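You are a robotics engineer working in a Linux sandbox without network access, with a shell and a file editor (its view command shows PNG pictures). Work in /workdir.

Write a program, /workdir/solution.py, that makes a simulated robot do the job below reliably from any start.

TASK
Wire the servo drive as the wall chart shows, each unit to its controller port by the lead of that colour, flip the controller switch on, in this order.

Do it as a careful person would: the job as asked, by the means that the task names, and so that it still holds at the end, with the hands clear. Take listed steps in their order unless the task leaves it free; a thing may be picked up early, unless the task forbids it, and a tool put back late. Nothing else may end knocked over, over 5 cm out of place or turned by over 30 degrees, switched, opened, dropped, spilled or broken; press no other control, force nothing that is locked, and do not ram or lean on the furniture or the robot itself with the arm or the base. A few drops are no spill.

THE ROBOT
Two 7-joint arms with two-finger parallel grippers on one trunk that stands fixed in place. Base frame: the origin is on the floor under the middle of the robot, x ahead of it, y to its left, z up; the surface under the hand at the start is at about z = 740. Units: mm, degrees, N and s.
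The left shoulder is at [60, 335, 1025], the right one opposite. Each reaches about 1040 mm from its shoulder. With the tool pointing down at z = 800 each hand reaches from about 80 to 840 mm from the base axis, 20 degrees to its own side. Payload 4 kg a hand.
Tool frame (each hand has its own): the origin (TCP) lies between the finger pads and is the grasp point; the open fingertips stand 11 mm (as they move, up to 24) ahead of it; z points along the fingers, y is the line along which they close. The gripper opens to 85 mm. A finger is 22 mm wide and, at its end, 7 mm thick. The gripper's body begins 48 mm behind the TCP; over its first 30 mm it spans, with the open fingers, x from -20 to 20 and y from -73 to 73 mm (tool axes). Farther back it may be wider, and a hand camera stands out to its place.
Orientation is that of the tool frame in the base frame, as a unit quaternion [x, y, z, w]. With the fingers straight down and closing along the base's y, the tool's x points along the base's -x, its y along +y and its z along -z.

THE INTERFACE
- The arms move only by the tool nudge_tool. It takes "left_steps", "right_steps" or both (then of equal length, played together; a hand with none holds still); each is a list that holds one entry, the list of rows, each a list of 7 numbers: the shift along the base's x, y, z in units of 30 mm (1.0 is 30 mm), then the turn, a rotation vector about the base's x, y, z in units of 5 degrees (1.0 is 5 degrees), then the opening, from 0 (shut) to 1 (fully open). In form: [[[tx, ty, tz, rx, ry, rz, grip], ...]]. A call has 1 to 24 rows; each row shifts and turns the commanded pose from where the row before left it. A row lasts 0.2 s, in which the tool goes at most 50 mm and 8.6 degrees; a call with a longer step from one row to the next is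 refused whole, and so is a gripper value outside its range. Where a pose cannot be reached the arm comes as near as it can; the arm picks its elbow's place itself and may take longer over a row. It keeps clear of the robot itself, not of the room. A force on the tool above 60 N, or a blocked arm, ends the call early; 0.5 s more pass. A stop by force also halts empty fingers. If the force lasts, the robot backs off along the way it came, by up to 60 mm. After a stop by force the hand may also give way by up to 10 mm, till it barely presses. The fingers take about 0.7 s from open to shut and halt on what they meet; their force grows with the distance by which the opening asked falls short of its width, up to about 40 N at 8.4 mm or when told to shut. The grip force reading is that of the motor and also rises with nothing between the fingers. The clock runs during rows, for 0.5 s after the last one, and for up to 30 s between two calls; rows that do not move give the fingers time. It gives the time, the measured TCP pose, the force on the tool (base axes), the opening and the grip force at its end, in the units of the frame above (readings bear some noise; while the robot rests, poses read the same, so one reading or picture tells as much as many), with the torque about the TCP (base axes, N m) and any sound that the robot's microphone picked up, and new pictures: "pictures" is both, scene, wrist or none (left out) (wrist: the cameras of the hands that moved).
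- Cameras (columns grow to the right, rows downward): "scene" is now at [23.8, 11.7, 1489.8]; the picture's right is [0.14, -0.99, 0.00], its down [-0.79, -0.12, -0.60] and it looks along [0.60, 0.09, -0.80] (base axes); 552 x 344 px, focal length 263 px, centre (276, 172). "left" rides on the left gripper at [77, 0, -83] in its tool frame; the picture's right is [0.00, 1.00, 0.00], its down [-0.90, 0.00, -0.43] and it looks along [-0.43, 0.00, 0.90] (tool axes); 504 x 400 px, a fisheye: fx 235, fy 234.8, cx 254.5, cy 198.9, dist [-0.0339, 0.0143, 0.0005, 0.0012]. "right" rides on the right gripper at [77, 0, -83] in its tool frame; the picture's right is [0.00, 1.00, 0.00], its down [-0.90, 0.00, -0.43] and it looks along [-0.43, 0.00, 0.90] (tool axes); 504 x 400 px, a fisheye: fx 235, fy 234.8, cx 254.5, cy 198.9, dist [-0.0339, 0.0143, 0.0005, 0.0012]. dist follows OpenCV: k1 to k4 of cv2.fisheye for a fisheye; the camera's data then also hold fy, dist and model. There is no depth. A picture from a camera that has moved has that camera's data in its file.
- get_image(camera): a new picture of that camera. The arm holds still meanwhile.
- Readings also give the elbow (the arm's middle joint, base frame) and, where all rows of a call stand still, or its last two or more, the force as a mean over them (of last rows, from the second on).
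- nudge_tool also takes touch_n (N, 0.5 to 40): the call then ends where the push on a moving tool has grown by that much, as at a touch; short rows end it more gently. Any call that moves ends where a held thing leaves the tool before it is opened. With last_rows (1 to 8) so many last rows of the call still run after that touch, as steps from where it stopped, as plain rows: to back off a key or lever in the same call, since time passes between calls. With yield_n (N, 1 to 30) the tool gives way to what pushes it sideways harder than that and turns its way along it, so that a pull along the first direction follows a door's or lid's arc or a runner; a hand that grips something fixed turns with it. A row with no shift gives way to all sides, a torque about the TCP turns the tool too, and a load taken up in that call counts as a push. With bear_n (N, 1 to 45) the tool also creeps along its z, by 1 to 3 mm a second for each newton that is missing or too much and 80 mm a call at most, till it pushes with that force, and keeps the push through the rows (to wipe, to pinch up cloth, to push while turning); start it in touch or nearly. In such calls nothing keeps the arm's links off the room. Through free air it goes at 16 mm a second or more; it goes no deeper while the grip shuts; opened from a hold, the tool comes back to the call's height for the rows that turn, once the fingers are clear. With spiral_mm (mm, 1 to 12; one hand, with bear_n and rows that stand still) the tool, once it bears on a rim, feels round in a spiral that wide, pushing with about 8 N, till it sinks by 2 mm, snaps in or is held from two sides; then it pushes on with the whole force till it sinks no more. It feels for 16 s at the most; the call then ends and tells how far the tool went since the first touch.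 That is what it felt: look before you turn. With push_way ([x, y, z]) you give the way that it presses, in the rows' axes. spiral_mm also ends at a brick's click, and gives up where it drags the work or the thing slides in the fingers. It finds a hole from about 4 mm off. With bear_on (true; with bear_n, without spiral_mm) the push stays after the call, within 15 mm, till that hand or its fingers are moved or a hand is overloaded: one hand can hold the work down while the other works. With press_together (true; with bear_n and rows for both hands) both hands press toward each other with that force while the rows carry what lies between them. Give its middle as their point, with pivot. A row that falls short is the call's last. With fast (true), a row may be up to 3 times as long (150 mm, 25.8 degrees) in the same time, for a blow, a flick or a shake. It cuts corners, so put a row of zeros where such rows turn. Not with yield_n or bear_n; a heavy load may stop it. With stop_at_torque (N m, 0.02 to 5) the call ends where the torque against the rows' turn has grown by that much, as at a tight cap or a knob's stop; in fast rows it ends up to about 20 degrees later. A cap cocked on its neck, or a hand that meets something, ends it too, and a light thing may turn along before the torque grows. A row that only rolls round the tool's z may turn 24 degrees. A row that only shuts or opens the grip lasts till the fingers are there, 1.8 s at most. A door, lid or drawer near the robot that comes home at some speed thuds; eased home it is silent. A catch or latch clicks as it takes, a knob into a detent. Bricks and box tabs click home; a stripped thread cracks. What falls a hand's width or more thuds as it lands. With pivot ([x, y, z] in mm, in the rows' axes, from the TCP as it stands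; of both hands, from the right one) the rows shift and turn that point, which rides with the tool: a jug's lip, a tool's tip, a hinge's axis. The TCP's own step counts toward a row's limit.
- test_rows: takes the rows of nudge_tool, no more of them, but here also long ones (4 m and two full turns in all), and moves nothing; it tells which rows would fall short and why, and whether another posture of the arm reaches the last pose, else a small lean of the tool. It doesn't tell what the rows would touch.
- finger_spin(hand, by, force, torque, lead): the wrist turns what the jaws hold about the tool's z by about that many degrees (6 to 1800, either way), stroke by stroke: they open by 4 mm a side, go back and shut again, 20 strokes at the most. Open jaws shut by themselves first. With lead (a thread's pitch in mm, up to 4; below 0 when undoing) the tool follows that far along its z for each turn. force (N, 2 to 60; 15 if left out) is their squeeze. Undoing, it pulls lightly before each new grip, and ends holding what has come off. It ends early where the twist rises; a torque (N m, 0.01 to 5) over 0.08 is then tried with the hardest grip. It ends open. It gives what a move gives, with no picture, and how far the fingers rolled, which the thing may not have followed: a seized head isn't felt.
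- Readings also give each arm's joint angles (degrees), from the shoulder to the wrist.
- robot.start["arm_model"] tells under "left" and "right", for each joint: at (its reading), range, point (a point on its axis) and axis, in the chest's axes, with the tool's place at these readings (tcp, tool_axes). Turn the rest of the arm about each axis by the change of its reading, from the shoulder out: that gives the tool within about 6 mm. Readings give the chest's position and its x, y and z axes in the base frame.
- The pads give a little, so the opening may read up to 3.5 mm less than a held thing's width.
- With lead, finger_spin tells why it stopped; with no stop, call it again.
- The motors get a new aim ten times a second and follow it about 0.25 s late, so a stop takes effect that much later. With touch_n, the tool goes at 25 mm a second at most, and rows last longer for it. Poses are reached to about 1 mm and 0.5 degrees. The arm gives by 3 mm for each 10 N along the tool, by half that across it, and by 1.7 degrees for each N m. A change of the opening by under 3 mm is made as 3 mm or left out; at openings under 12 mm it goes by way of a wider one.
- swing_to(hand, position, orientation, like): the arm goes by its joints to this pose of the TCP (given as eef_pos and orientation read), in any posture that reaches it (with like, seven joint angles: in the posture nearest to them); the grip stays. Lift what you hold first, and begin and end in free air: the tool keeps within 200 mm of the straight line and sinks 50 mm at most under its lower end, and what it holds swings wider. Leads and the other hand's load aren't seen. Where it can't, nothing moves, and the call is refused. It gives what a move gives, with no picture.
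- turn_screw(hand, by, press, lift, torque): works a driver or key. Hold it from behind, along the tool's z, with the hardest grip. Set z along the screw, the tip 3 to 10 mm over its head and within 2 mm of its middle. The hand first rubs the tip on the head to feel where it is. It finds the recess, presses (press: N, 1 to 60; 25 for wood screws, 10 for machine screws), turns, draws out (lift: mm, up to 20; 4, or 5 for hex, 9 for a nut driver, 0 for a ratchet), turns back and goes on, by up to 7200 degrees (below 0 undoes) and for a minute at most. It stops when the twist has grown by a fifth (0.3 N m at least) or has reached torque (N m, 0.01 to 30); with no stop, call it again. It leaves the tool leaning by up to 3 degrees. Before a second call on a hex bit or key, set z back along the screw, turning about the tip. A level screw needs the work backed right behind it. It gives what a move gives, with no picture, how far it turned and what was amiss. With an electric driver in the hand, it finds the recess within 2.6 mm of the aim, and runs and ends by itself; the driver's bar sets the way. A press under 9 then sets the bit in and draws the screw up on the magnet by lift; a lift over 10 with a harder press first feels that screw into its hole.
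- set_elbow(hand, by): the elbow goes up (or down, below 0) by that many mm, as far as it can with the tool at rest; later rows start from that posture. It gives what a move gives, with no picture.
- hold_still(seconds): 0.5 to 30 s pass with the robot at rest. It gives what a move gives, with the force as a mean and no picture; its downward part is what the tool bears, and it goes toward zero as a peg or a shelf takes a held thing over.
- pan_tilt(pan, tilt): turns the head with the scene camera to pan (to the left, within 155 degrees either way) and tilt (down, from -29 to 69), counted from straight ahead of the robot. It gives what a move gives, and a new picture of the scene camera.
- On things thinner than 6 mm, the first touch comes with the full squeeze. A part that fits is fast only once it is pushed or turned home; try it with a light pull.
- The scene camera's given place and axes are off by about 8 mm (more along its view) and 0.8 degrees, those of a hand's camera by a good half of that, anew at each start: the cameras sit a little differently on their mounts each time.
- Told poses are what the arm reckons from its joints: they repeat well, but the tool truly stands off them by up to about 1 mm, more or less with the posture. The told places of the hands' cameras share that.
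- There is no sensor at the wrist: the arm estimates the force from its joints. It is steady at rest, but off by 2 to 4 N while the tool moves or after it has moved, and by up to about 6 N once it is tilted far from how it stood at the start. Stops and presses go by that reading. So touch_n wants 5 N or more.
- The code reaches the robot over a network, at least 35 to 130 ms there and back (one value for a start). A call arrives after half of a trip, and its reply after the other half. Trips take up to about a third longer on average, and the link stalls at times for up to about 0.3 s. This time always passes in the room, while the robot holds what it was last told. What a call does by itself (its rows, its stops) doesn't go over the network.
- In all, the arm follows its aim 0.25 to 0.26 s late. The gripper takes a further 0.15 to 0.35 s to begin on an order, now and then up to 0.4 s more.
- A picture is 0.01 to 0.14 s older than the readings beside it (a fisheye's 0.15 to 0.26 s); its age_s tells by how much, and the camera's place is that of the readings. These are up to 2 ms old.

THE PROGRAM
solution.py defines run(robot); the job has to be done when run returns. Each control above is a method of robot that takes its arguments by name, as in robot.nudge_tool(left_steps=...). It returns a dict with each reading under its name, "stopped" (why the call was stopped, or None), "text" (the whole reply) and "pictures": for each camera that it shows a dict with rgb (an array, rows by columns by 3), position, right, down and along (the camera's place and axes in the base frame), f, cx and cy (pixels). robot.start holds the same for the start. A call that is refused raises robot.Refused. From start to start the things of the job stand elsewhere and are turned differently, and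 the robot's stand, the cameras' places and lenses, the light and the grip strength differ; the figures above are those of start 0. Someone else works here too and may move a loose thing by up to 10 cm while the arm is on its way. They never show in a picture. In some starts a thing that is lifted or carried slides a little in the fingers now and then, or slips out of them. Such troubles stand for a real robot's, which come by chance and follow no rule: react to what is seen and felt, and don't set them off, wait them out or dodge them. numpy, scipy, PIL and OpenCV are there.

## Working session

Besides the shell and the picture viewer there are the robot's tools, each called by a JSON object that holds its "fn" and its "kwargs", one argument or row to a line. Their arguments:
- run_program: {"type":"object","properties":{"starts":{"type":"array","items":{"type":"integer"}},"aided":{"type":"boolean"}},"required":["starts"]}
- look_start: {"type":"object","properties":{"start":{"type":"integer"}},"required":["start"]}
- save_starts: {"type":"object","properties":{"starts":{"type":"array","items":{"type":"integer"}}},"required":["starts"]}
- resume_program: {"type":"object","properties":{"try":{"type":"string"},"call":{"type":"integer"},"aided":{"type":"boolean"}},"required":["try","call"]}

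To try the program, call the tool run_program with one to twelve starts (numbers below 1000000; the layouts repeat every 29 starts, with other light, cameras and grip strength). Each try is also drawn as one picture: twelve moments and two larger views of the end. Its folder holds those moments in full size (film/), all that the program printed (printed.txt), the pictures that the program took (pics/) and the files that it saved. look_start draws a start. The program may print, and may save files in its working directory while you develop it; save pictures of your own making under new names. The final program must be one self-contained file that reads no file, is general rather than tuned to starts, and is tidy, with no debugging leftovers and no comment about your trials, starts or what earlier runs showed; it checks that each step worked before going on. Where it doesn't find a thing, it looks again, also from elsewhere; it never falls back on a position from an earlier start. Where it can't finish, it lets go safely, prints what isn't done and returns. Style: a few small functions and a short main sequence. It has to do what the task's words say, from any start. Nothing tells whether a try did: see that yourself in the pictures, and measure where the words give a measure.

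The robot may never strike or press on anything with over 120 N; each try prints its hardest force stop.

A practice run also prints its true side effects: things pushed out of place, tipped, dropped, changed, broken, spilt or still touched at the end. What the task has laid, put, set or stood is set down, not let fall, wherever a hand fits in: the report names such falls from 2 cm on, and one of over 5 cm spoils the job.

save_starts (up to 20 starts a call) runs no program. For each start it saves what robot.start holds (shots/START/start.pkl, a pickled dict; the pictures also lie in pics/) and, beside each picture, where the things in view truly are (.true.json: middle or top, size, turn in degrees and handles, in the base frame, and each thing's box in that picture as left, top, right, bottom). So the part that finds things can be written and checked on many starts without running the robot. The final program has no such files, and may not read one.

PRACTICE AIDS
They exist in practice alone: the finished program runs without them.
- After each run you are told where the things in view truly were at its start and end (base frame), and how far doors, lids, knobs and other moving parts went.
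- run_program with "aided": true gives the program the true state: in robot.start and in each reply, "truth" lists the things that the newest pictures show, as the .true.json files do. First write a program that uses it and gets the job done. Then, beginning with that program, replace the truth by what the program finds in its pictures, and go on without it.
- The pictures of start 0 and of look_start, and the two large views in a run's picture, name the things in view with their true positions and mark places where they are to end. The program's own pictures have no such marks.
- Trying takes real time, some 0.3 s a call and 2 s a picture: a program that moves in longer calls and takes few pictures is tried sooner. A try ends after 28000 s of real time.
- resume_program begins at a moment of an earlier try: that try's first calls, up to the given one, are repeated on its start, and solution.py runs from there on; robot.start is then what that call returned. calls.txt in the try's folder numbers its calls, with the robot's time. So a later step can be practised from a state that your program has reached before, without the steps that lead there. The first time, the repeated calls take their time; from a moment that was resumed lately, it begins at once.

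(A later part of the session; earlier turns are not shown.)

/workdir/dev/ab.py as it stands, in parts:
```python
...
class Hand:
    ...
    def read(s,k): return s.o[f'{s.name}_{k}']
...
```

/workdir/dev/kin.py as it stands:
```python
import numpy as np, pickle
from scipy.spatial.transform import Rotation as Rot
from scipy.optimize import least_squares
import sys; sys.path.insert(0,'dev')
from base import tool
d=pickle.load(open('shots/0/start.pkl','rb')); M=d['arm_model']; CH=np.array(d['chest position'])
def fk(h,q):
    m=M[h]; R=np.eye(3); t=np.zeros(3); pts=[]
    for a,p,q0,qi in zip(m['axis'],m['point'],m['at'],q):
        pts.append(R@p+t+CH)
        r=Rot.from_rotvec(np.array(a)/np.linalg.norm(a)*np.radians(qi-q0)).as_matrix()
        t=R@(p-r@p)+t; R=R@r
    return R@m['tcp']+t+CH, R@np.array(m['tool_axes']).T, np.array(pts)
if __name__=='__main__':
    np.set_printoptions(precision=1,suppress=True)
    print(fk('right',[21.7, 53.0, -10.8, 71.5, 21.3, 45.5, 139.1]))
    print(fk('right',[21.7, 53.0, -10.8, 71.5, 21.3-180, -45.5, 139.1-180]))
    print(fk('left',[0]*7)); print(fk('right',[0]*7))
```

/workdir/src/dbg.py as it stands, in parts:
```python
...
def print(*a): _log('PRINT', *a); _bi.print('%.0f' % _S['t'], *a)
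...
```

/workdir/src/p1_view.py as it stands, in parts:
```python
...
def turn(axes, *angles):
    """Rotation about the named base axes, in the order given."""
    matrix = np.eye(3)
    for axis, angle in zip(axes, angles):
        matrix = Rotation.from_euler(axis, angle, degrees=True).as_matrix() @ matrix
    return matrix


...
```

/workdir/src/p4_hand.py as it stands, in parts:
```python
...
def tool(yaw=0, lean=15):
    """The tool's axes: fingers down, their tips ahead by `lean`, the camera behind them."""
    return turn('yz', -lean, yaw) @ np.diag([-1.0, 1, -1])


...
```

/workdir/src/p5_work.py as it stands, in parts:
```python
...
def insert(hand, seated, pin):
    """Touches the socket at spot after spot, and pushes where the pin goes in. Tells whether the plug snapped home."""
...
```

```bash
cd /workdir && cat > tmp/k2.py <<'E'
import sys; sys.path.insert(0,'dev')
from kin import M, CH
exec(open('src/p1_view.py').read()); exec(open('src/p4_hand.py').read().split('class Hand')[0])
np.set_printoptions(precision=0,suppress=True,linewidth=200)
m=M['left']; LIM=np.array(m['range']); AX=np.array(m['axis']); AX/=np.linalg.norm(AX,axis=1,keepdims=True); PT=np.array(m['point']); Q0=np.array(m['at'])
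K=np.array([np.cross(np.eye(3),a) for a in AX]); K2=K@K; TA=np.array(m['tool_axes']).T
def fkj(q):
    a=np.radians(q-Q0); r=np.eye(3)+np.sin(a)[:,None,None]*K+(1-np.cos(a))[:,None,None]*K2
    R=np.eye(3); t=np.zeros(3); P=[];A=[]
    for i in range(7):
        P.append(R@PT[i]+t); A.append(R@AX[i]); t=R@(PT[i]-r[i]@PT[i])+t; R=R@r[i]
    p=R@m['tcp']+t; P=np.array(P);A=np.array(A)
    return p+CH,R@TA,np.c_[np.cross(A,p-P)/1000,0.3*A].T*np.pi/180,P[3]+CH
def rotv(R):
    v=np.array([R[2,1]-R[1,2],R[0,2]-R[2,0],R[1,0]-R[0,1]])/2; return v
def go(q,p,R):
    q=np.array(q,float); a,B,_,_=fkj(q); rv=Rotation.from_matrix(R@B.T).as_rotvec()
    n=int(max(np.linalg.norm(p-a)/30,np.degrees(np.linalg.norm(rv))/6))+1
    Qs=Rotation.from_rotvec(rv*np.arange(1,n+1)[:,None]/n).as_matrix()@B
    for k in list(range(1,n+1))+[n]:
        for _ in range(2):
            c,C,J,_=fkj(q); e=np.r_[(a+(p-a)*k/n-c)/1000,0.3*rotv(Qs[k-1]@C.T)]; free=np.ones(7,bool)
            for _ in range(3):
                d=np.zeros(7); d[free]=J[:,free].T@np.linalg.solve(J[:,free]@J[:,free].T+1e-8*np.eye(6),e)
                bad=((q+d<LIM[:,0])|(q+d>LIM[:,1]))&free
                if not bad.any(): break
                free&=~bad
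            q=np.clip(q+d.clip(-15,15),*LIM.T)
    return q,np.linalg.norm(e)*1000
def swivel(p,R,q5):
    f=lambda q:np.r_[(p-fkj(q)[0])/10,30*rotv(R@fkj(q)[1].T),(q[4]-q5)*.1]
    return least_squares(f,[-70,30,-80,105,q5,-60,-20]).x
def seqs(rng):
    face=rng.choice([583,633,683]); sw=rng.choice([-140,-90,-40,10,60]); side=rng.choice([1,-1])
    S=np.sort(side*(sw+np.array([-312,-20,-230,20,-124,60,140,260,100,395.])))[::-1]
    P=lambda x,y,z:np.array([x,y,z],float)
    far=[(P(440,y,1000),tool(0,25)) for y in (300,100)]
    cal=[(P(face,(S[0]+S[1])/2,786),turn('xz',r*side,y*side)) for r,y in ((0,35),(30,0),(0,-35),(-30,0))]+[(P(face,S[3],786),turn('xz',r,y)) for r,y in ((0,20),(-30,0),(15,-35))]
    cal=[(s+A@[-80,0,65],A@tool()) for s,A in cal]
    ys=side*np.linspace(sw-357,sw+510,11); sv=sorted([(P(face-(243 if k%2 else 73),y,917),tool(0,0)) for k,y in enumerate(ys) if y>0],key=lambda a:a[0][1])
    pl=P(face-rng.uniform(45,240),rng.uniform(-80,S[0]+50),748); yaw=rng.choice([rng.uniform(-35,35),rng.uniform(-110,110)])
    ins=[(pl+[0,65,105],tool()),(pl+[0,-65,105],tool()),(pl+[45,0,110],tool(0,0))]; ins=[(P(min(p[0],face-45),p[1],p[2]),A) for p,A in ins]
    so=P(face,rng.choice(S[S>-60]),786)
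    work=ins+[(pl+[0,0,110],tool(yaw)),(pl+[0,0,20],tool(yaw)),(pl+[0,0,100],tool(yaw)),(so+[-60,0,65],tool()),(so+[-17,0,20],tool()),(so+[-30,0,75],tool())]
    return {'cal':far+cal,'survey+work+survey':sv+work+sv,'work':work}
if __name__=='__main__':
  for H,q5 in (((np.array([420.,420,1020]),tool()),-172),((np.array([420.,420,1020]),tool()),-143),((np.array([480.,420,1000]),tool(0,10)),-150),((np.array([480.,420,1000]),tool(0,10)),-138),((np.array([480.,420,1000]),tool(0,10)),-126)):
    q0=swivel(*H,q5); rng=np.random.default_rng(0); st={}
    for _ in range(40):
        for name,seq in seqs(rng).items():
            q=q0; f=0; lo=99; ez=9999; ey=0
            for pose in seq+[H]:
                r,e=go(q,*pose)
                if e>2: f+=1
                else: q=r; lo=min(lo,q[1]); el=fkj(q)[3]; ez=min(ez,el[2]); ey=max(ey,el[1])
            st.setdefault(name,[]).append((f>0,lo,abs(q-q0)[:3].max(),ez,ey))
    print(H[0],q0)
    for name,v in st.items():
        v=np.array(v,float); print('   %-20s fails %d/40  min q2 %.0f  drift med %.0f max %.0f  elbow z>=%.0f y<=%.0f'%(name,v[:,0].sum(),v[:,1].min(),np.median(v[:,2]),v[:,2].max(),v[:,3].min(),v[:,4].max()))
E
time python3 tmp/k2.py
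```

```text
[ 420.  420. 1020.] [ -88.    9.  -78.  111. -172.  -52.    8.]
   cal                  fails 40/40  min q2 -55  drift med 96 max 97  elbow z>=1266 y<=339
   survey+work+survey   fails 0/40  min q2 8  drift med 5 max 11  elbow z>=1161 y<=645
   work                 fails 0/40  min q2 8  drift med 2 max 8  elbow z>=1161 y<=631
[ 420.  420. 1020.] [ -87.   30.  -99.  111. -143.  -62.  -24.]
   cal                  fails 0/40  min q2 8  drift med 17 max 24  elbow z>=1184 y<=696
   survey+work+survey   fails 0/40  min q2 17  drift med 5 max 13  elbow z>=1149 y<=660
   work                 fails 0/40  min q2 20  drift med 5 max 10  elbow z>=1137 y<=664
[ 480.  420. 1000.] [ -63.   27.  -70.  101. -150.  -62.  -16.]
   cal                  fails 0/40  min q2 8  drift med 8 max 23  elbow z>=1189 y<=692
   survey+work+survey   fails 0/40  min q2 17  drift med 1 max 154  elbow z>=1157 y<=651
   work                 fails 0/40  min q2 21  drift med 2 max 12  elbow z>=1158 y<=649
[ 480.  420. 1000.] [ -66.   37.  -84.  101. -138.  -69.  -27.]
   cal                  fails 0/40  min q2 20  drift med 16 max 32  elbow z>=1178 y<=700
   survey+work+survey   fails 0/40  min q2 25  drift med 1 max 4  elbow z>=1132 y<=666
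   work                 fails 0/40  min q2 27  drift med 3 max 7  elbow z>=1126 y<=668
[ 480.  420. 1000.] [ -65.   48.  -97.  101. -126.  -80.  -38.]
   cal                  fails 0/40  min q2 27  drift med 12 max 25  elbow z>=1132 y<=724
   survey+work+survey   fails 0/40  min q2 37  drift med 1 max 5  elbow z>=1081 y<=682
   work                 fails 0/40  min q2 37  drift med 3 max 8  elbow z>=1068 y<=687
real	0m19.150s
user	0m19.187s
sys	0m0.043s
```

```bash
cd /workdir && ls && wc -l src/*.py && cat build.sh && cat src/p1_view.py src/p2*.py
```

```text
__pycache__
build.sh
dev
lg
pics
runs
shots
solution.py
src
src_v1
start0
tmp
   65 src/dbg.py
  124 src/p1_view.py
  104 src/p2_sockets.py
  124 src/p3_leads.py
  167 src/p4_hand.py
  252 src/p5_work.py
  114 src/p6_main.py
  950 total
#!/bin/sh
cat src/p1_view.py src/p2_sockets.py src/p3_leads.py src/p4_hand.py src/p5_work.py src/p6_main.py > solution.py
[ "$1" = final ] || cat src/dbg.py $1 >> solution.py
python3 -m py_compile solution.py && wc -l solution.py
"""Wires each unit of the servo drive to its controller port and turns the controller on.

Millimetres and degrees in the base frame. The sockets stand in one row that faces the robot, and
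the ring round each has the colour that the wall chart gives to its lead.
"""
from collections import namedtuple

import cv2
import numpy as np
from scipy import ndimage
from scipy.optimize import least_squares
from scipy.spatial.transform import Rotation

TABLE = 740.0
SOCKET_HEIGHT = 46.0
RING_RADIUS = 14.0
BENCH_DEPTH = 335.0
PIN = {'green': 10.0, 'red': 10.0, 'blue': 13.0, 'black': 30.0, 'yellow': 30.0}
WIDTH = {'green': 15.0, 'red': 15.0, 'blue': 15.0, 'black': 16.0, 'yellow': 16.0}
COLOURS = list(PIN)
X, Y, Z = np.eye(3)


class Trouble(Exception):
    """A step did not work."""


class Blocked(Trouble):
    """A plug cannot be taken as it lies."""


class TooFar(Trouble):
    """No hand reaches both a plug and where it has to go."""


def turn(axes, *angles):
    """Rotation about the named base axes, in the order given."""
    matrix = np.eye(3)
    for axis, angle in zip(axes, angles):
        matrix = Rotation.from_euler(axis, angle, degrees=True).as_matrix() @ matrix
    return matrix


def heading(yaws):
    """Level unit vectors at some angles from x."""
    angles = np.radians(yaws)
    return np.stack([np.cos(angles), np.sin(angles), 0 * angles], -1)


def bearing(vector):
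    return np.degrees(np.arctan2(vector[1], vector[0]))


def grid(xs, ys, zs):
    return np.stack(np.meshgrid(xs, ys, zs, indexing='ij'), -1).squeeze()


def ramp(value, low, high):
    return np.clip((value - low) / (high - low), 0, 1)


def peaks(score, least, spacing):
    """Indices of the local maxima of an array, the highest first."""
    top = np.argwhere((score > least) & (score == ndimage.maximum_filter(score, spacing)))
    return sorted(map(tuple, top), key=lambda at: -score[at])


# ---------------------------------------------------------------- pictures

class View:
    """A picture of a hand's camera. `mount` is that camera's shift and turn from its told place."""

    FIRST_FINGER_ROW = 224

    def __init__(self, picture, mount):
        self.data, self.mount = picture, mount
        self.rgb = picture['rgb'].astype(np.float32)
        self.origin = np.array(picture['position'], float)
        self.axes = Rotation.from_matrix(np.transpose([picture[k] for k in ('right', 'down', 'along')])).as_matrix()
        rows, columns = np.indices(self.rgb.shape[:2])
        self.usable = (rows < self.FIRST_FINGER_ROW) & (np.hypot(columns - picture['cx'], rows - picture['cy']) < 245)
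        self.shares = self.colour_shares()

    def pixels(self, points, mount=None):
        mount, data = self.mount if mount is None else mount, self.data
        local = ((points - self.origin) @ self.axes - mount[:3]) @ Rotation.from_rotvec(np.radians(mount[3:])).as_matrix()
        radius = np.hypot(local[..., 0], local[..., 1]) + 1e-9
        angle = np.arctan2(radius, local[..., 2])
        scale = angle * np.polyval([*data['dist'][::-1], 1], angle ** 2) / radius
        return local[..., :2] * scale[..., None] * [data['f'], data['fy']] + [data['cx'], data['cy']]

    def grey(self, points):
        """How light the picture is where the points appear."""
        return ndimage.map_coordinates(self.rgb.min(2), np.moveaxis(self.pixels(points), -1, 0)[::-1], order=1)

    def shows(self, points):
        return bool(np.isfinite(self.sample(self.rgb[..., 0], points)).all())

    def sample(self, image, points):
        """The image's values where the points appear; NaN where they are out of sight."""
        at = self.pixels(points).reshape(-1, points.shape[-2], 2).astype(np.float32)
        image = np.where(self.usable.reshape(self.usable.shape + (1,) * (image.ndim - 2)), image, np.nan)
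        planes = [cv2.remap(np.ascontiguousarray(plane, np.float32), at, None, cv2.INTER_LINEAR, borderValue=np.nan)
                  for plane in np.moveaxis(np.atleast_3d(image), -1, 0)]
        return np.stack(planes, -1).reshape(points.shape[:-1] + image.shape[2:])

    def colour_shares(self):
        """For each pixel, how far it has the colour of each lead, from 0 to 1."""
        rgb = cv2.GaussianBlur(self.rgb, (0, 0), 0.5)
        plain = rgb[self.usable]
        plain = plain[plain.sum(1) > np.percentile(plain.sum(1), 50)]
        white = np.median(plain, 0)
        red, green, blue = np.moveaxis(rgb / white, -1, 0)
        light = np.maximum(np.maximum(red, green), blue)
        tints = {'green': (green - np.maximum(red, blue)) / 0.43,
                 'red': (red - green - 1.5 * abs(green - blue)) / 0.6,
                 'blue': (blue - np.maximum(red, green)) / 0.42,
                 'yellow': (green - blue - 0.5 * abs(red - 1.25 * green)) / 0.55}
        shares = {name: ramp(tint / np.maximum(light, 0.3), 0.2, 0.8) for name, tint in tints.items()}
        round_about = cv2.morphologyEx(np.minimum((rgb / white).min(2), 1.1), cv2.MORPH_CLOSE, np.ones((45, 45)))
        dark = ramp(light / np.maximum(round_about, 0.1), 0.76, 0.54) * ramp(round_about, 0.5, 0.65)
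        shares['black'] = dark * (1 - ramp(sum(shares.values()), 0, 0.5))
        return np.dstack([shares[name] for name in COLOURS]).astype(np.float32)


# ---------------------------------------------------------------- sockets

def rings_seen(view, face, step):
    """Centres and scores of the socket rings that a view shows on the upright plane x = face."""
    span = np.arange(-18, 18.1, step)
    radius = np.hypot(*np.meshgrid(span, span))
    pattern = np.select([radius < 2.5, radius < 9, radius < RING_RADIUS], [0, 0.45, 0], 1).astype(np.float32)
    counted = ((radius < 2.5) | ((radius > 6.5) & (radius < 17.5))).astype(np.float32)
    plane = grid(face, view.origin[1] + np.arange(-420, 420, step), TABLE + SOCKET_HEIGHT + np.arange(-26, 26.1, step))
    image = view.sample(view.rgb.min(2), plane)
    score = cv2.matchTemplate(np.nan_to_num(image), pattern, cv2.TM_CCOEFF_NORMED, mask=counted)
    half = len(span) // 2
    hidden = ndimage.maximum_filter(np.isnan(image), len(span))[half:-half, half:-half]
    score[hidden | ~(score < 1)] = 0
    return [(plane[i + half, j + half], score[i, j]) for i, j in peaks(score, 0.7, len(span) // 2)]


def find_face(views):
    """The x of the plane on which the views show the rings best."""
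    def fit(face):
        return sum((score - 0.7) * ramp(abs(centre[2] - TABLE - SOCKET_HEIGHT), 9, 0)
                   for view in views for centre, score in rings_seen(view, face, 2))
    return max(np.arange(500.0, 780, 6), key=fit)


def ring_sighting(view, centre):
    """Fits a circle to a ring's rim. Gives its colour, centre and pixel, or None if it is not round."""
    angles = np.linspace(0, 2 * np.pi, 48, endpoint=False)
    spokes = np.stack([0 * angles, np.cos(angles), np.sin(angles)], -1)
    radii = np.arange(11, 17.6, 0.1)
    for _ in range(3):
        profile = view.grey(centre + spokes[:, None] * radii[:, None])
        rim = radii[ndimage.gaussian_filter1d(profile, 4, order=1, mode='nearest').argmax(1)]
        fit = least_squares(lambda q: spokes[:, 1:] @ q[:2] + q[2] - rim, [0, 0, RING_RADIUS], loss='cauchy', f_scale=0.3)
        centre = centre + [0, *fit.x[:2]]
    shares = view.sample(view.shares, centre + spokes * 11.5).mean(0)
    shares[COLOURS.index('black')] = 0.2
    if np.std(fit.fun) < 0.6 and np.isfinite(shares).all():
        return COLOURS[shares.argmax()], centre, view.pixels(centre)


def sightings(views, face):
    found = [(view, ring_sighting(view, centre)) for view in views for centre, _ in rings_seen(view, face, 1)]
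    return [(view, *ring) for view, ring in found if ring]


def pair_sockets(seen):
    """Per colour the two places with the most sightings, the right one first: an array 5 x 2 x 3."""
    sockets = []
    for name in COLOURS:
        centres, pair = np.array([centre for _, colour, centre, _ in seen if colour == name]), []
        while len(centres) and len(pair) < 2:
            together = abs(centres[:, 1] - centres[:, 1:2]) < 25
            group = together[together.sum(1).argmax()]
            pair.append(np.median(centres[group], 0))
            centres = centres[~group]
        if len(pair) < 2:
            return None
        sockets.append(sorted(pair, key=lambda centre: centre[1]))
    return np.array(sockets)


def adjust(seen, sockets, mount):
    """Bundle adjustment: the sockets and the camera's mount that explain one hand's sightings best."""
    matched = []
    for view, colour, centre, pixel in seen:
        off = abs(sockets[COLOURS.index(colour), :, 1] - centre[1])
        if off.min() < 20:
            matched.append((view, COLOURS.index(colour), off.argmin(), pixel))

    def row(q):
        return np.stack(np.broadcast_arrays(q[6], q[8:].reshape(-1, 2), q[7]), -1)

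    def misfit(q):
        places = row(q)
        return np.concatenate([(view.pixels(places[i, j], q[:6]) - pixel) / 0.3 for view, i, j, pixel in matched]
                              + [q[:3] / 3, q[3:6] / 0.4, (places - sockets).ravel() / 30])
    start = np.r_[mount, sockets[..., 0].mean(), sockets[..., 2].mean(), sockets[..., 1].ravel()]
    best = least_squares(misfit, start, loss='soft_l1').x
    return row(best), best[:6]



def find_hole(view, socket, square):
    """The middle of a socket's dark hole, or None if it is hidden."""
    across, up = np.meshgrid(*2 * [np.arange(-8, 8.1, 0.25)], indexing='ij')
    radius = np.hypot(across, up)
    pattern = ramp(np.maximum(abs(across) / 6, abs(up) / 4) if square else radius / 2.9, 0.8, 1.2).astype(np.float32)
    plane = socket + grid(0, *2 * [np.arange(-15, 15.1, 0.25)])
    score = cv2.matchTemplate(view.grey(plane), pattern, cv2.TM_CCOEFF_NORMED, mask=np.float32(radius < 8))
    if score.max() > 0.7:
        return plane[tuple(np.add(peaks(score, 0.7, 1)[0], len(radius) // 2))]


def finger_offset(view, place, axes, gap):
    """How far to the left of their told place a view shows the fingers: the line that mirrors their light edges."""
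    middles, outward = np.arange(-5, 5.01, 0.1), np.arange(0, 9, 0.1)
    edges = []
    for side in (-1, 1):
        across = middles[:, None, None] + side * (gap / 2 + outward[:, None])
        profile = view.grey(place + np.stack(np.broadcast_arrays(11, across, np.arange(-4, 9.0)), -1) @ axes.T).mean(2)
        edges.append(np.maximum(np.gradient(profile, axis=1) * np.sign(4 - outward), 0))
    return middles[(edges[0] * edges[1]).sum(1).argmax()]
```

```bash
cd /workdir && cat src/p3*.py src/p4*.py
```

```text
# ---------------------------------------------------------------- leads

class Plug(namedtuple('Plug', 'colour centre yaw pitch')):
    """The middle of a plug's body and the way its pin points; pitch is upward."""

    @property
    def axes(self):
        return turn('yz', -self.pitch, self.yaw)


def agreed(views, points):
    """Per colour, how surely there is a lead at the points: all near views have to show it there."""
    shares = np.array([view.sample(view.shares, points) for view in views])
    distance = np.array([np.linalg.norm(points - view.origin, axis=-1) for view in views])
    distance[np.isnan(shares[..., 0])] = np.inf
    second = np.sort(distance, 0)[1]
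    shares[distance > 1.25 * second] = 1
    return np.where(np.isfinite(second)[..., None], np.fmin.reduce(shares, 0), 0)


class Scan:
    """What some views show of the leads over a part of the bench."""

    STEP = 2.0

    def __init__(self, views, low, high):
        self.views, self.found = views, {}
        self.heights = TABLE + np.r_[-18, -10, -4, 2:52:4]
        self.points = grid(*(np.arange(a, b, self.STEP) for a, b in zip(low[:2], high[:2])), self.heights)
        self.shares = np.stack([agreed(views, self.points[:, :, k]) for k in range(len(self.heights))], 2)
        self.plan = self.shares.max(2)

    def lookup(self, image, points):
        """The values of a map of the scan under some points."""
        cells = (points[..., :2] - self.points[0, 0, 0, :2]) / self.STEP
        return ndimage.map_coordinates(image, np.moveaxis(cells, -1, 0), order=1)

    def room(self, colour, points):
        """How far points are, seen from above, from the leads of other colours."""
        others = np.delete(self.plan, COLOURS.index(colour), 2).max(2) > 0.5
        return self.lookup(self.STEP * ndimage.distance_transform_edt(~others), points)

    def follow(self, plug):
        """The way of a plug's cord: the smooth line from its sleeve that keeps best to its colour."""
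        own = self.shares[..., COLOURS.index(plug.colour)]
        merit = ndimage.gaussian_filter(np.maximum(own.max(2), 0.4 * self.plan.max(2)), 0.7)
        bends = np.arange(-27, 28, 9.0)
        ways, yaws, scores = (plug.centre - 24 * plug.axes[:, 0])[None, None], np.array([plug.yaw + 180]), np.zeros(1)
        for _ in range(64):
            yaws = (yaws[:, None] + bends).ravel()
            ends = np.repeat(ways[:, -1], len(bends), 0) + 6 * heading(yaws)
            scores = (scores[:, None] - (bends / 40) ** 2).ravel() + self.lookup(merit, ends)
            order = np.argsort(-scores)
            kept = order[np.sort(np.unique(np.round(np.c_[ends / 2.5, yaws / 9])[order], axis=0, return_index=True)[1])[:500]]
            ways, yaws, scores = np.concatenate([ways[kept // len(bends)], ends[kept, None]], 1), yaws[kept], scores[kept]
        weights = np.array([self.lookup(level, ways[0]) for level in np.moveaxis(own, 2, 0)]) ** 4 + 1e-9
        return np.c_[ways[0, :, :2], ndimage.median_filter(self.heights @ weights / weights.sum(0), 5, mode='nearest')]

    def guesses(self, colour):
        """Rough plugs: places where a lead is thick and goes on to one side only."""
        own = self.shares[:, :, 3:, COLOURS.index(colour)]
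        thick, yaws = ndimage.gaussian_filter(own, (2, 2, 1)), np.arange(0, 360, 10)
        for i, j, k in peaks(thick, 0.5, (9, 9, 40))[:6]:
            lump = self.points[i, j, k + 3]
            rays = self.lookup(own.max(2), lump + heading(yaws)[:, None] * np.arange(2, 42, 2)[:, None])
            score = rays.sum(1) + np.roll(rays[:, :7].sum(1) - 0.3 * rays[:, 11:].sum(1), len(yaws) // 2)
            yield Plug(colour, lump, yaws[score.argmax()] - 180, 0)

    def plugs(self, colour):
        """The plugs of a colour, loose or not, the clearest first."""
        if colour not in self.found:
            fits = [fit_plug(near, guess) for guess in self.guesses(colour) if len(near := self.near_views(guess.centre)) > 1]
            plugs = self.found[colour] = []
            for plug, match in sorted(fits, key=lambda fit: -fit[1]):
                if match > 0.55 and all(np.linalg.norm(plug.centre - other.centre) > 14 for other in plugs):
                    plugs.append(plug)
        return self.found[colour]

    def near_views(self, point):
        around = point + 20 * heading(np.arange(0, 360, 90))
        showing = [view for view in self.views if view.shows(around)]
        return sorted(showing, key=lambda view: np.linalg.norm(view.origin - point))[:3]


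def plug_parts(colour):
    """Corner points of a plug's body and of the sleeve behind it."""
    half, round_ = WIDTH[colour] / 2, np.linspace(0, 2 * np.pi, 8, endpoint=False)
    outline = [(a * u, b * v) for a, b in ((half, half - 3), (half - 3, half)) for u in (-1, 1) for v in (-1, 1)]
    body = [(x, y * k, z * k) for x, k in ((-15, 0.6), (-11.5, 1), (15, 1)) for y, z in outline]
    sleeve = [(x, r * np.cos(a), r * np.sin(a)) for x, r in ((-27, 3), (-14, 4.2)) for a in round_]
    return np.array(body), np.array(sleeve)


def inside(corners, pixels):
    """How far pixels lie inside the convex hull of some corners, from 0 to 1 across its edge."""
    hull = corners[cv2.convexHull(corners.astype(np.float32), returnPoints=False)[:, 0]]
    normals = (np.roll(hull, -1, 0) - hull) @ [[0, 1], [-1, 0]]
    normals /= np.linalg.norm(normals, axis=1, keepdims=True)
    return ramp((pixels @ normals.T - (hull * normals).sum(1)).min(1), -1.2, 1.2)


def fit_plug(views, guess):
    """Fits a plug's outline to some views. Gives the plug and how well it matches."""
    parts, patches = plug_parts(guess.colour), []
    for view in views:
        middle, *rim = view.pixels(guess.centre + 26 * np.array([0 * X, X, Y, -X, -Y]))
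        offsets = np.moveaxis(np.indices(view.usable.shape)[::-1], 0, -1) - middle
        rows, columns = np.nonzero(view.usable & (np.linalg.norm(offsets, axis=-1) < np.linalg.norm(rim - middle, axis=1).max()))
        shares = view.shares[rows, columns]
        own = shares[:, COLOURS.index(guess.colour)]
        patches.append((np.c_[columns, rows], own, 1 - np.clip(shares.sum(1) - own, 0, 0.9)))
    own, weight = (np.concatenate([patch[k] for patch in patches]) for k in (1, 2))

    def cover(q):
        axes = turn('yz', -q[4], q[3])
        return np.concatenate([np.maximum(*(inside(view.pixels(q[:3] + part @ axes.T), patch[0]) for part in parts))
                               for view, patch in zip(views, patches)])
    best = least_squares(lambda q: np.r_[(cover(q) - own) * weight, q[4] / 8], [*guess.centre, guess.yaw, guess.pitch],
                         x_scale=[1, 1, 1, 4, 4], max_nfev=25, xtol=1e-4, ftol=1e-4).x
    covered = cover(best)
    match = np.average(own, weights=covered * weight + 1e-9) - np.average(own, weights=1.001 - covered)
    return Plug(guess.colour, best[:3], (best[3] + 180) % 360 - 180, best[4]), match


# ---------------------------------------------------------------- arms

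def tool(yaw=0, lean=15):
    """The tool's axes: fingers down, their tips ahead by `lean`, the camera behind them."""
    return turn('yz', -lean, yaw) @ np.diag([-1.0, 1, -1])


class Hand:
    """One arm. A pose is a pair of a place and the tool's axes."""

    def __init__(self, robot, name):
        self.robot, self.name, self.side = robot, name, 1 if name == 'left' else -1
        self.reply, self.opening, self.heard = robot.start, 85.0, ''
        self.mount, self.sockets = np.zeros(6), None
        self.home = (np.array([420.0, self.side * 420, TABLE + 280]), tool())

    place = property(lambda self: np.array(self.reply[self.name + '_eef_pos']))
    axes = property(lambda self: Rotation.from_quat(self.reply[self.name + '_orientation']).as_matrix())
    force = property(lambda self: np.array(self.reply[self.name + '_wrist_force']))
    gap = property(lambda self: self.reply[self.name + '_finger_gap'])

    def row(self, shift=(0, 0, 0), rotation=(0, 0, 0)):
        return np.r_[np.divide(shift, 30), np.divide(rotation, 5), self.opening / 85].tolist()

    def rows(self, poses, step, swing):
        rows, (place, axes) = [], (self.place, self.axes)
        for next_place, next_axes in poses:
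            shift, rotation = next_place - place, Rotation.from_matrix(next_axes @ axes.T).as_rotvec(degrees=True)
            count = int(max(np.linalg.norm(shift) / step, np.linalg.norm(rotation) / swing)) + 1
            rows += [self.row(shift / count, rotation / count)] * count
            place, axes = next_place, next_axes
        return rows

    def play(self, rows, **options):
        """Runs rows; tells whether they ran to their end."""
        for first in range(0, len(rows), 24):
            self.reply = self.robot.nudge_tool(**{self.name + '_steps': [rows[first:first + 24]]}, **options)
            self.heard += ''.join(line for line in self.reply['text'].splitlines() if line.startswith('heard'))
            if self.reply['stopped']:
                return False
        return True

    def move(self, *poses, step=45, rest=2, **options):
        """Goes through poses; tells whether the hand got to the last one."""
        ran = self.play(self.rows(poses, step, 8) + [self.row()] * rest, **options)
        return ran and np.linalg.norm(self.place - poses[-1][0]) < 8

    def shift(self, by, step=25, rest=2, **options):
        return self.move((self.place + by, self.axes), step=step, rest=rest, **options)

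    def grip(self, opening):
        if opening != self.opening:
            self.opening = opening
            self.play([self.row()] * 3)

    def reaches(self, *poses):
        rows = self.rows(poses, np.inf, np.inf)
        return 'every row' in self.robot.test_rows(**{self.name + '_steps': [rows]})['text']

    def look(self):
        return View(self.robot.get_image(camera=self.name)['pictures'][self.name], self.mount)

    def look_from(self, poses):
        """Pictures from those of the poses that the arm gets to."""
        return [self.look() for pose in poses if self.reaches(pose) and self.move(pose)]

    def rise(self):
        """Lifts the hand clear of leads and units."""
        if self.place[2] < TABLE + 105:
            self.shift(Z * (TABLE + 115 - self.place[2]), rest=0)

    def park(self):
        if np.linalg.norm(self.place - self.home[0]) > 30:
            self.rise()
            self.move(self.home, rest=0)

    def unfold(self):
        """Takes the posture with the wrist bent backward, in which the hand can turn both ways."""
        for lean in (50, 35, 65):
            self.move((np.array([500.0, self.side * 330, TABLE + 280]), tool(0, lean)))
            try:
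                self.reply = self.robot.swing_to(hand=self.name, position=self.home[0].tolist(),
                                                 orientation=Rotation.from_matrix(self.home[1]).as_quat().tolist(),
                                                 like=[-40, 25, -40, 105, -150, -45, -20])
                return
            except self.robot.Refused:
                continue


class Bench:
    """The two hands, and what they have seen. A seat is the hand and pose with which a plug snapped in."""

    def __init__(self, robot):
        self.hands = [Hand(robot, 'left'), Hand(robot, 'right')]
        self.sockets = self.scan = None
        self.seats = {colour: [None, None] for colour in COLOURS}

    face = property(lambda self: self.sockets[0, 0, 0])

    def use(self, hand):
        for other in self.hands:
            if other is not hand:
                other.park()
        hand.rise()
        return hand

    def nearest(self, y):
        """The hands, first the one on the side of y."""
        return self.hands if y > 0 else self.hands[::-1]

    def find_sockets(self):
        """Finds the row of sockets, then lets each hand measure it and its own camera."""
        far = {hand: [] for hand in self.hands}
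        for x in (440, 390, 490):
            for hand in self.hands:
                far[hand] += self.use(hand).look_from([(np.array([x, hand.side * y, TABLE + 260]), tool(0, 25)) for y in (300, 100)])
            views = sum(far.values(), [])
            self.sockets = pair_sockets(sightings(views, find_face(views)))
            if self.sockets is not None:
                break
        else:
            raise Trouble('the ten sockets were not found')
        rough = self.sockets
        for hand in self.hands[::-1]:
            row = sorted(rough.reshape(-1, 3), key=lambda socket: -hand.side * socket[1])
            turns = [((row[0] + row[1]) / 2, turn('xz', roll, yaw)) for roll, yaw in ((0, 35), (30, 0), (0, -35), (-30, 0))]
            turns += [(row[3], turn('xz', roll * hand.side, yaw * hand.side)) for roll, yaw in ((0, 20), (-30, 0), (15, -35))]
            poses = [(socket + about @ [-80, 0, 65], about @ tool()) for socket, about in turns]
            views = far[hand] + self.use(hand).look_from(poses)
            hand.sockets = rough
            for _ in range(2):
                hand.sockets, hand.mount[:] = adjust(sightings(views, hand.sockets[0, 0, 0]), hand.sockets, hand.mount)
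        left, right = (hand.sockets for hand in self.hands)
        self.sockets = np.where(left[..., 1:2] > 0, left, right)

    def survey(self):
        """The scan of the whole bench from above; a new one if anything has been handled since the last."""
        if self.scan is None:
            right_end, left_end = self.sockets[..., 1].min() - 75, self.sockets[..., 1].max() + 145
            ys = np.linspace(right_end + 30, left_end - 30, 11)
            places = [np.array([self.face - (243 if k % 2 else 73), y, TABLE + 177]) for k, y in enumerate(ys)]
            views = []
            for hand in sorted(self.hands, key=lambda hand: abs(hand.place[1])):
                own = sorted((place for place in places if self.nearest(place[1])[0] is hand), key=lambda place: abs(place[1]))
                self.use(hand).grip(30)
                views += hand.look_from([(place, tool(0, 0)) for place in own])
            self.scan = Scan(views, (self.face - 440, right_end), (self.face - 2, left_end))
        return self.scan

    def inspect(self, hand, point):
        """Scans the surroundings of a point from near by."""
        self.use(hand).grip(30)
        poses = [(point + [0, 65 * hand.side, 105], tool()), (point + [0, -65 * hand.side, 105], tool()), (point + [45, 0, 110], tool(0, 0))]
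        poses = [(np.array([min(x, self.face - 45), y, max(z, TABLE + 110)]), axes) for (x, y, z), axes in poses]
        views = hand.look_from(poses)
        if len(views) < 3:
            views += hand.look_from([(place + [-25, 110 * hand.side, 20], axes) for place, axes in poses[1:]])
        if len(views) < 2:
            raise Blocked('no near view could be had')
        return Scan(views, point - 90, np.minimum(point + 90, [self.face - 2, np.inf, np.inf]))

    def loose_plugs(self, colour):
        """The plugs of a lead that are seen lying about, the right one first."""
        sockets = self.sockets[COLOURS.index(colour)]
        plugs = [plug for plug in self.survey().plugs(colour) if np.linalg.norm(sockets - 20 * X - plug.centre, axis=1).min() > 20]
        return sorted(plugs[:self.seats[colour].count(None)], key=lambda plug: plug.centre[1])
```

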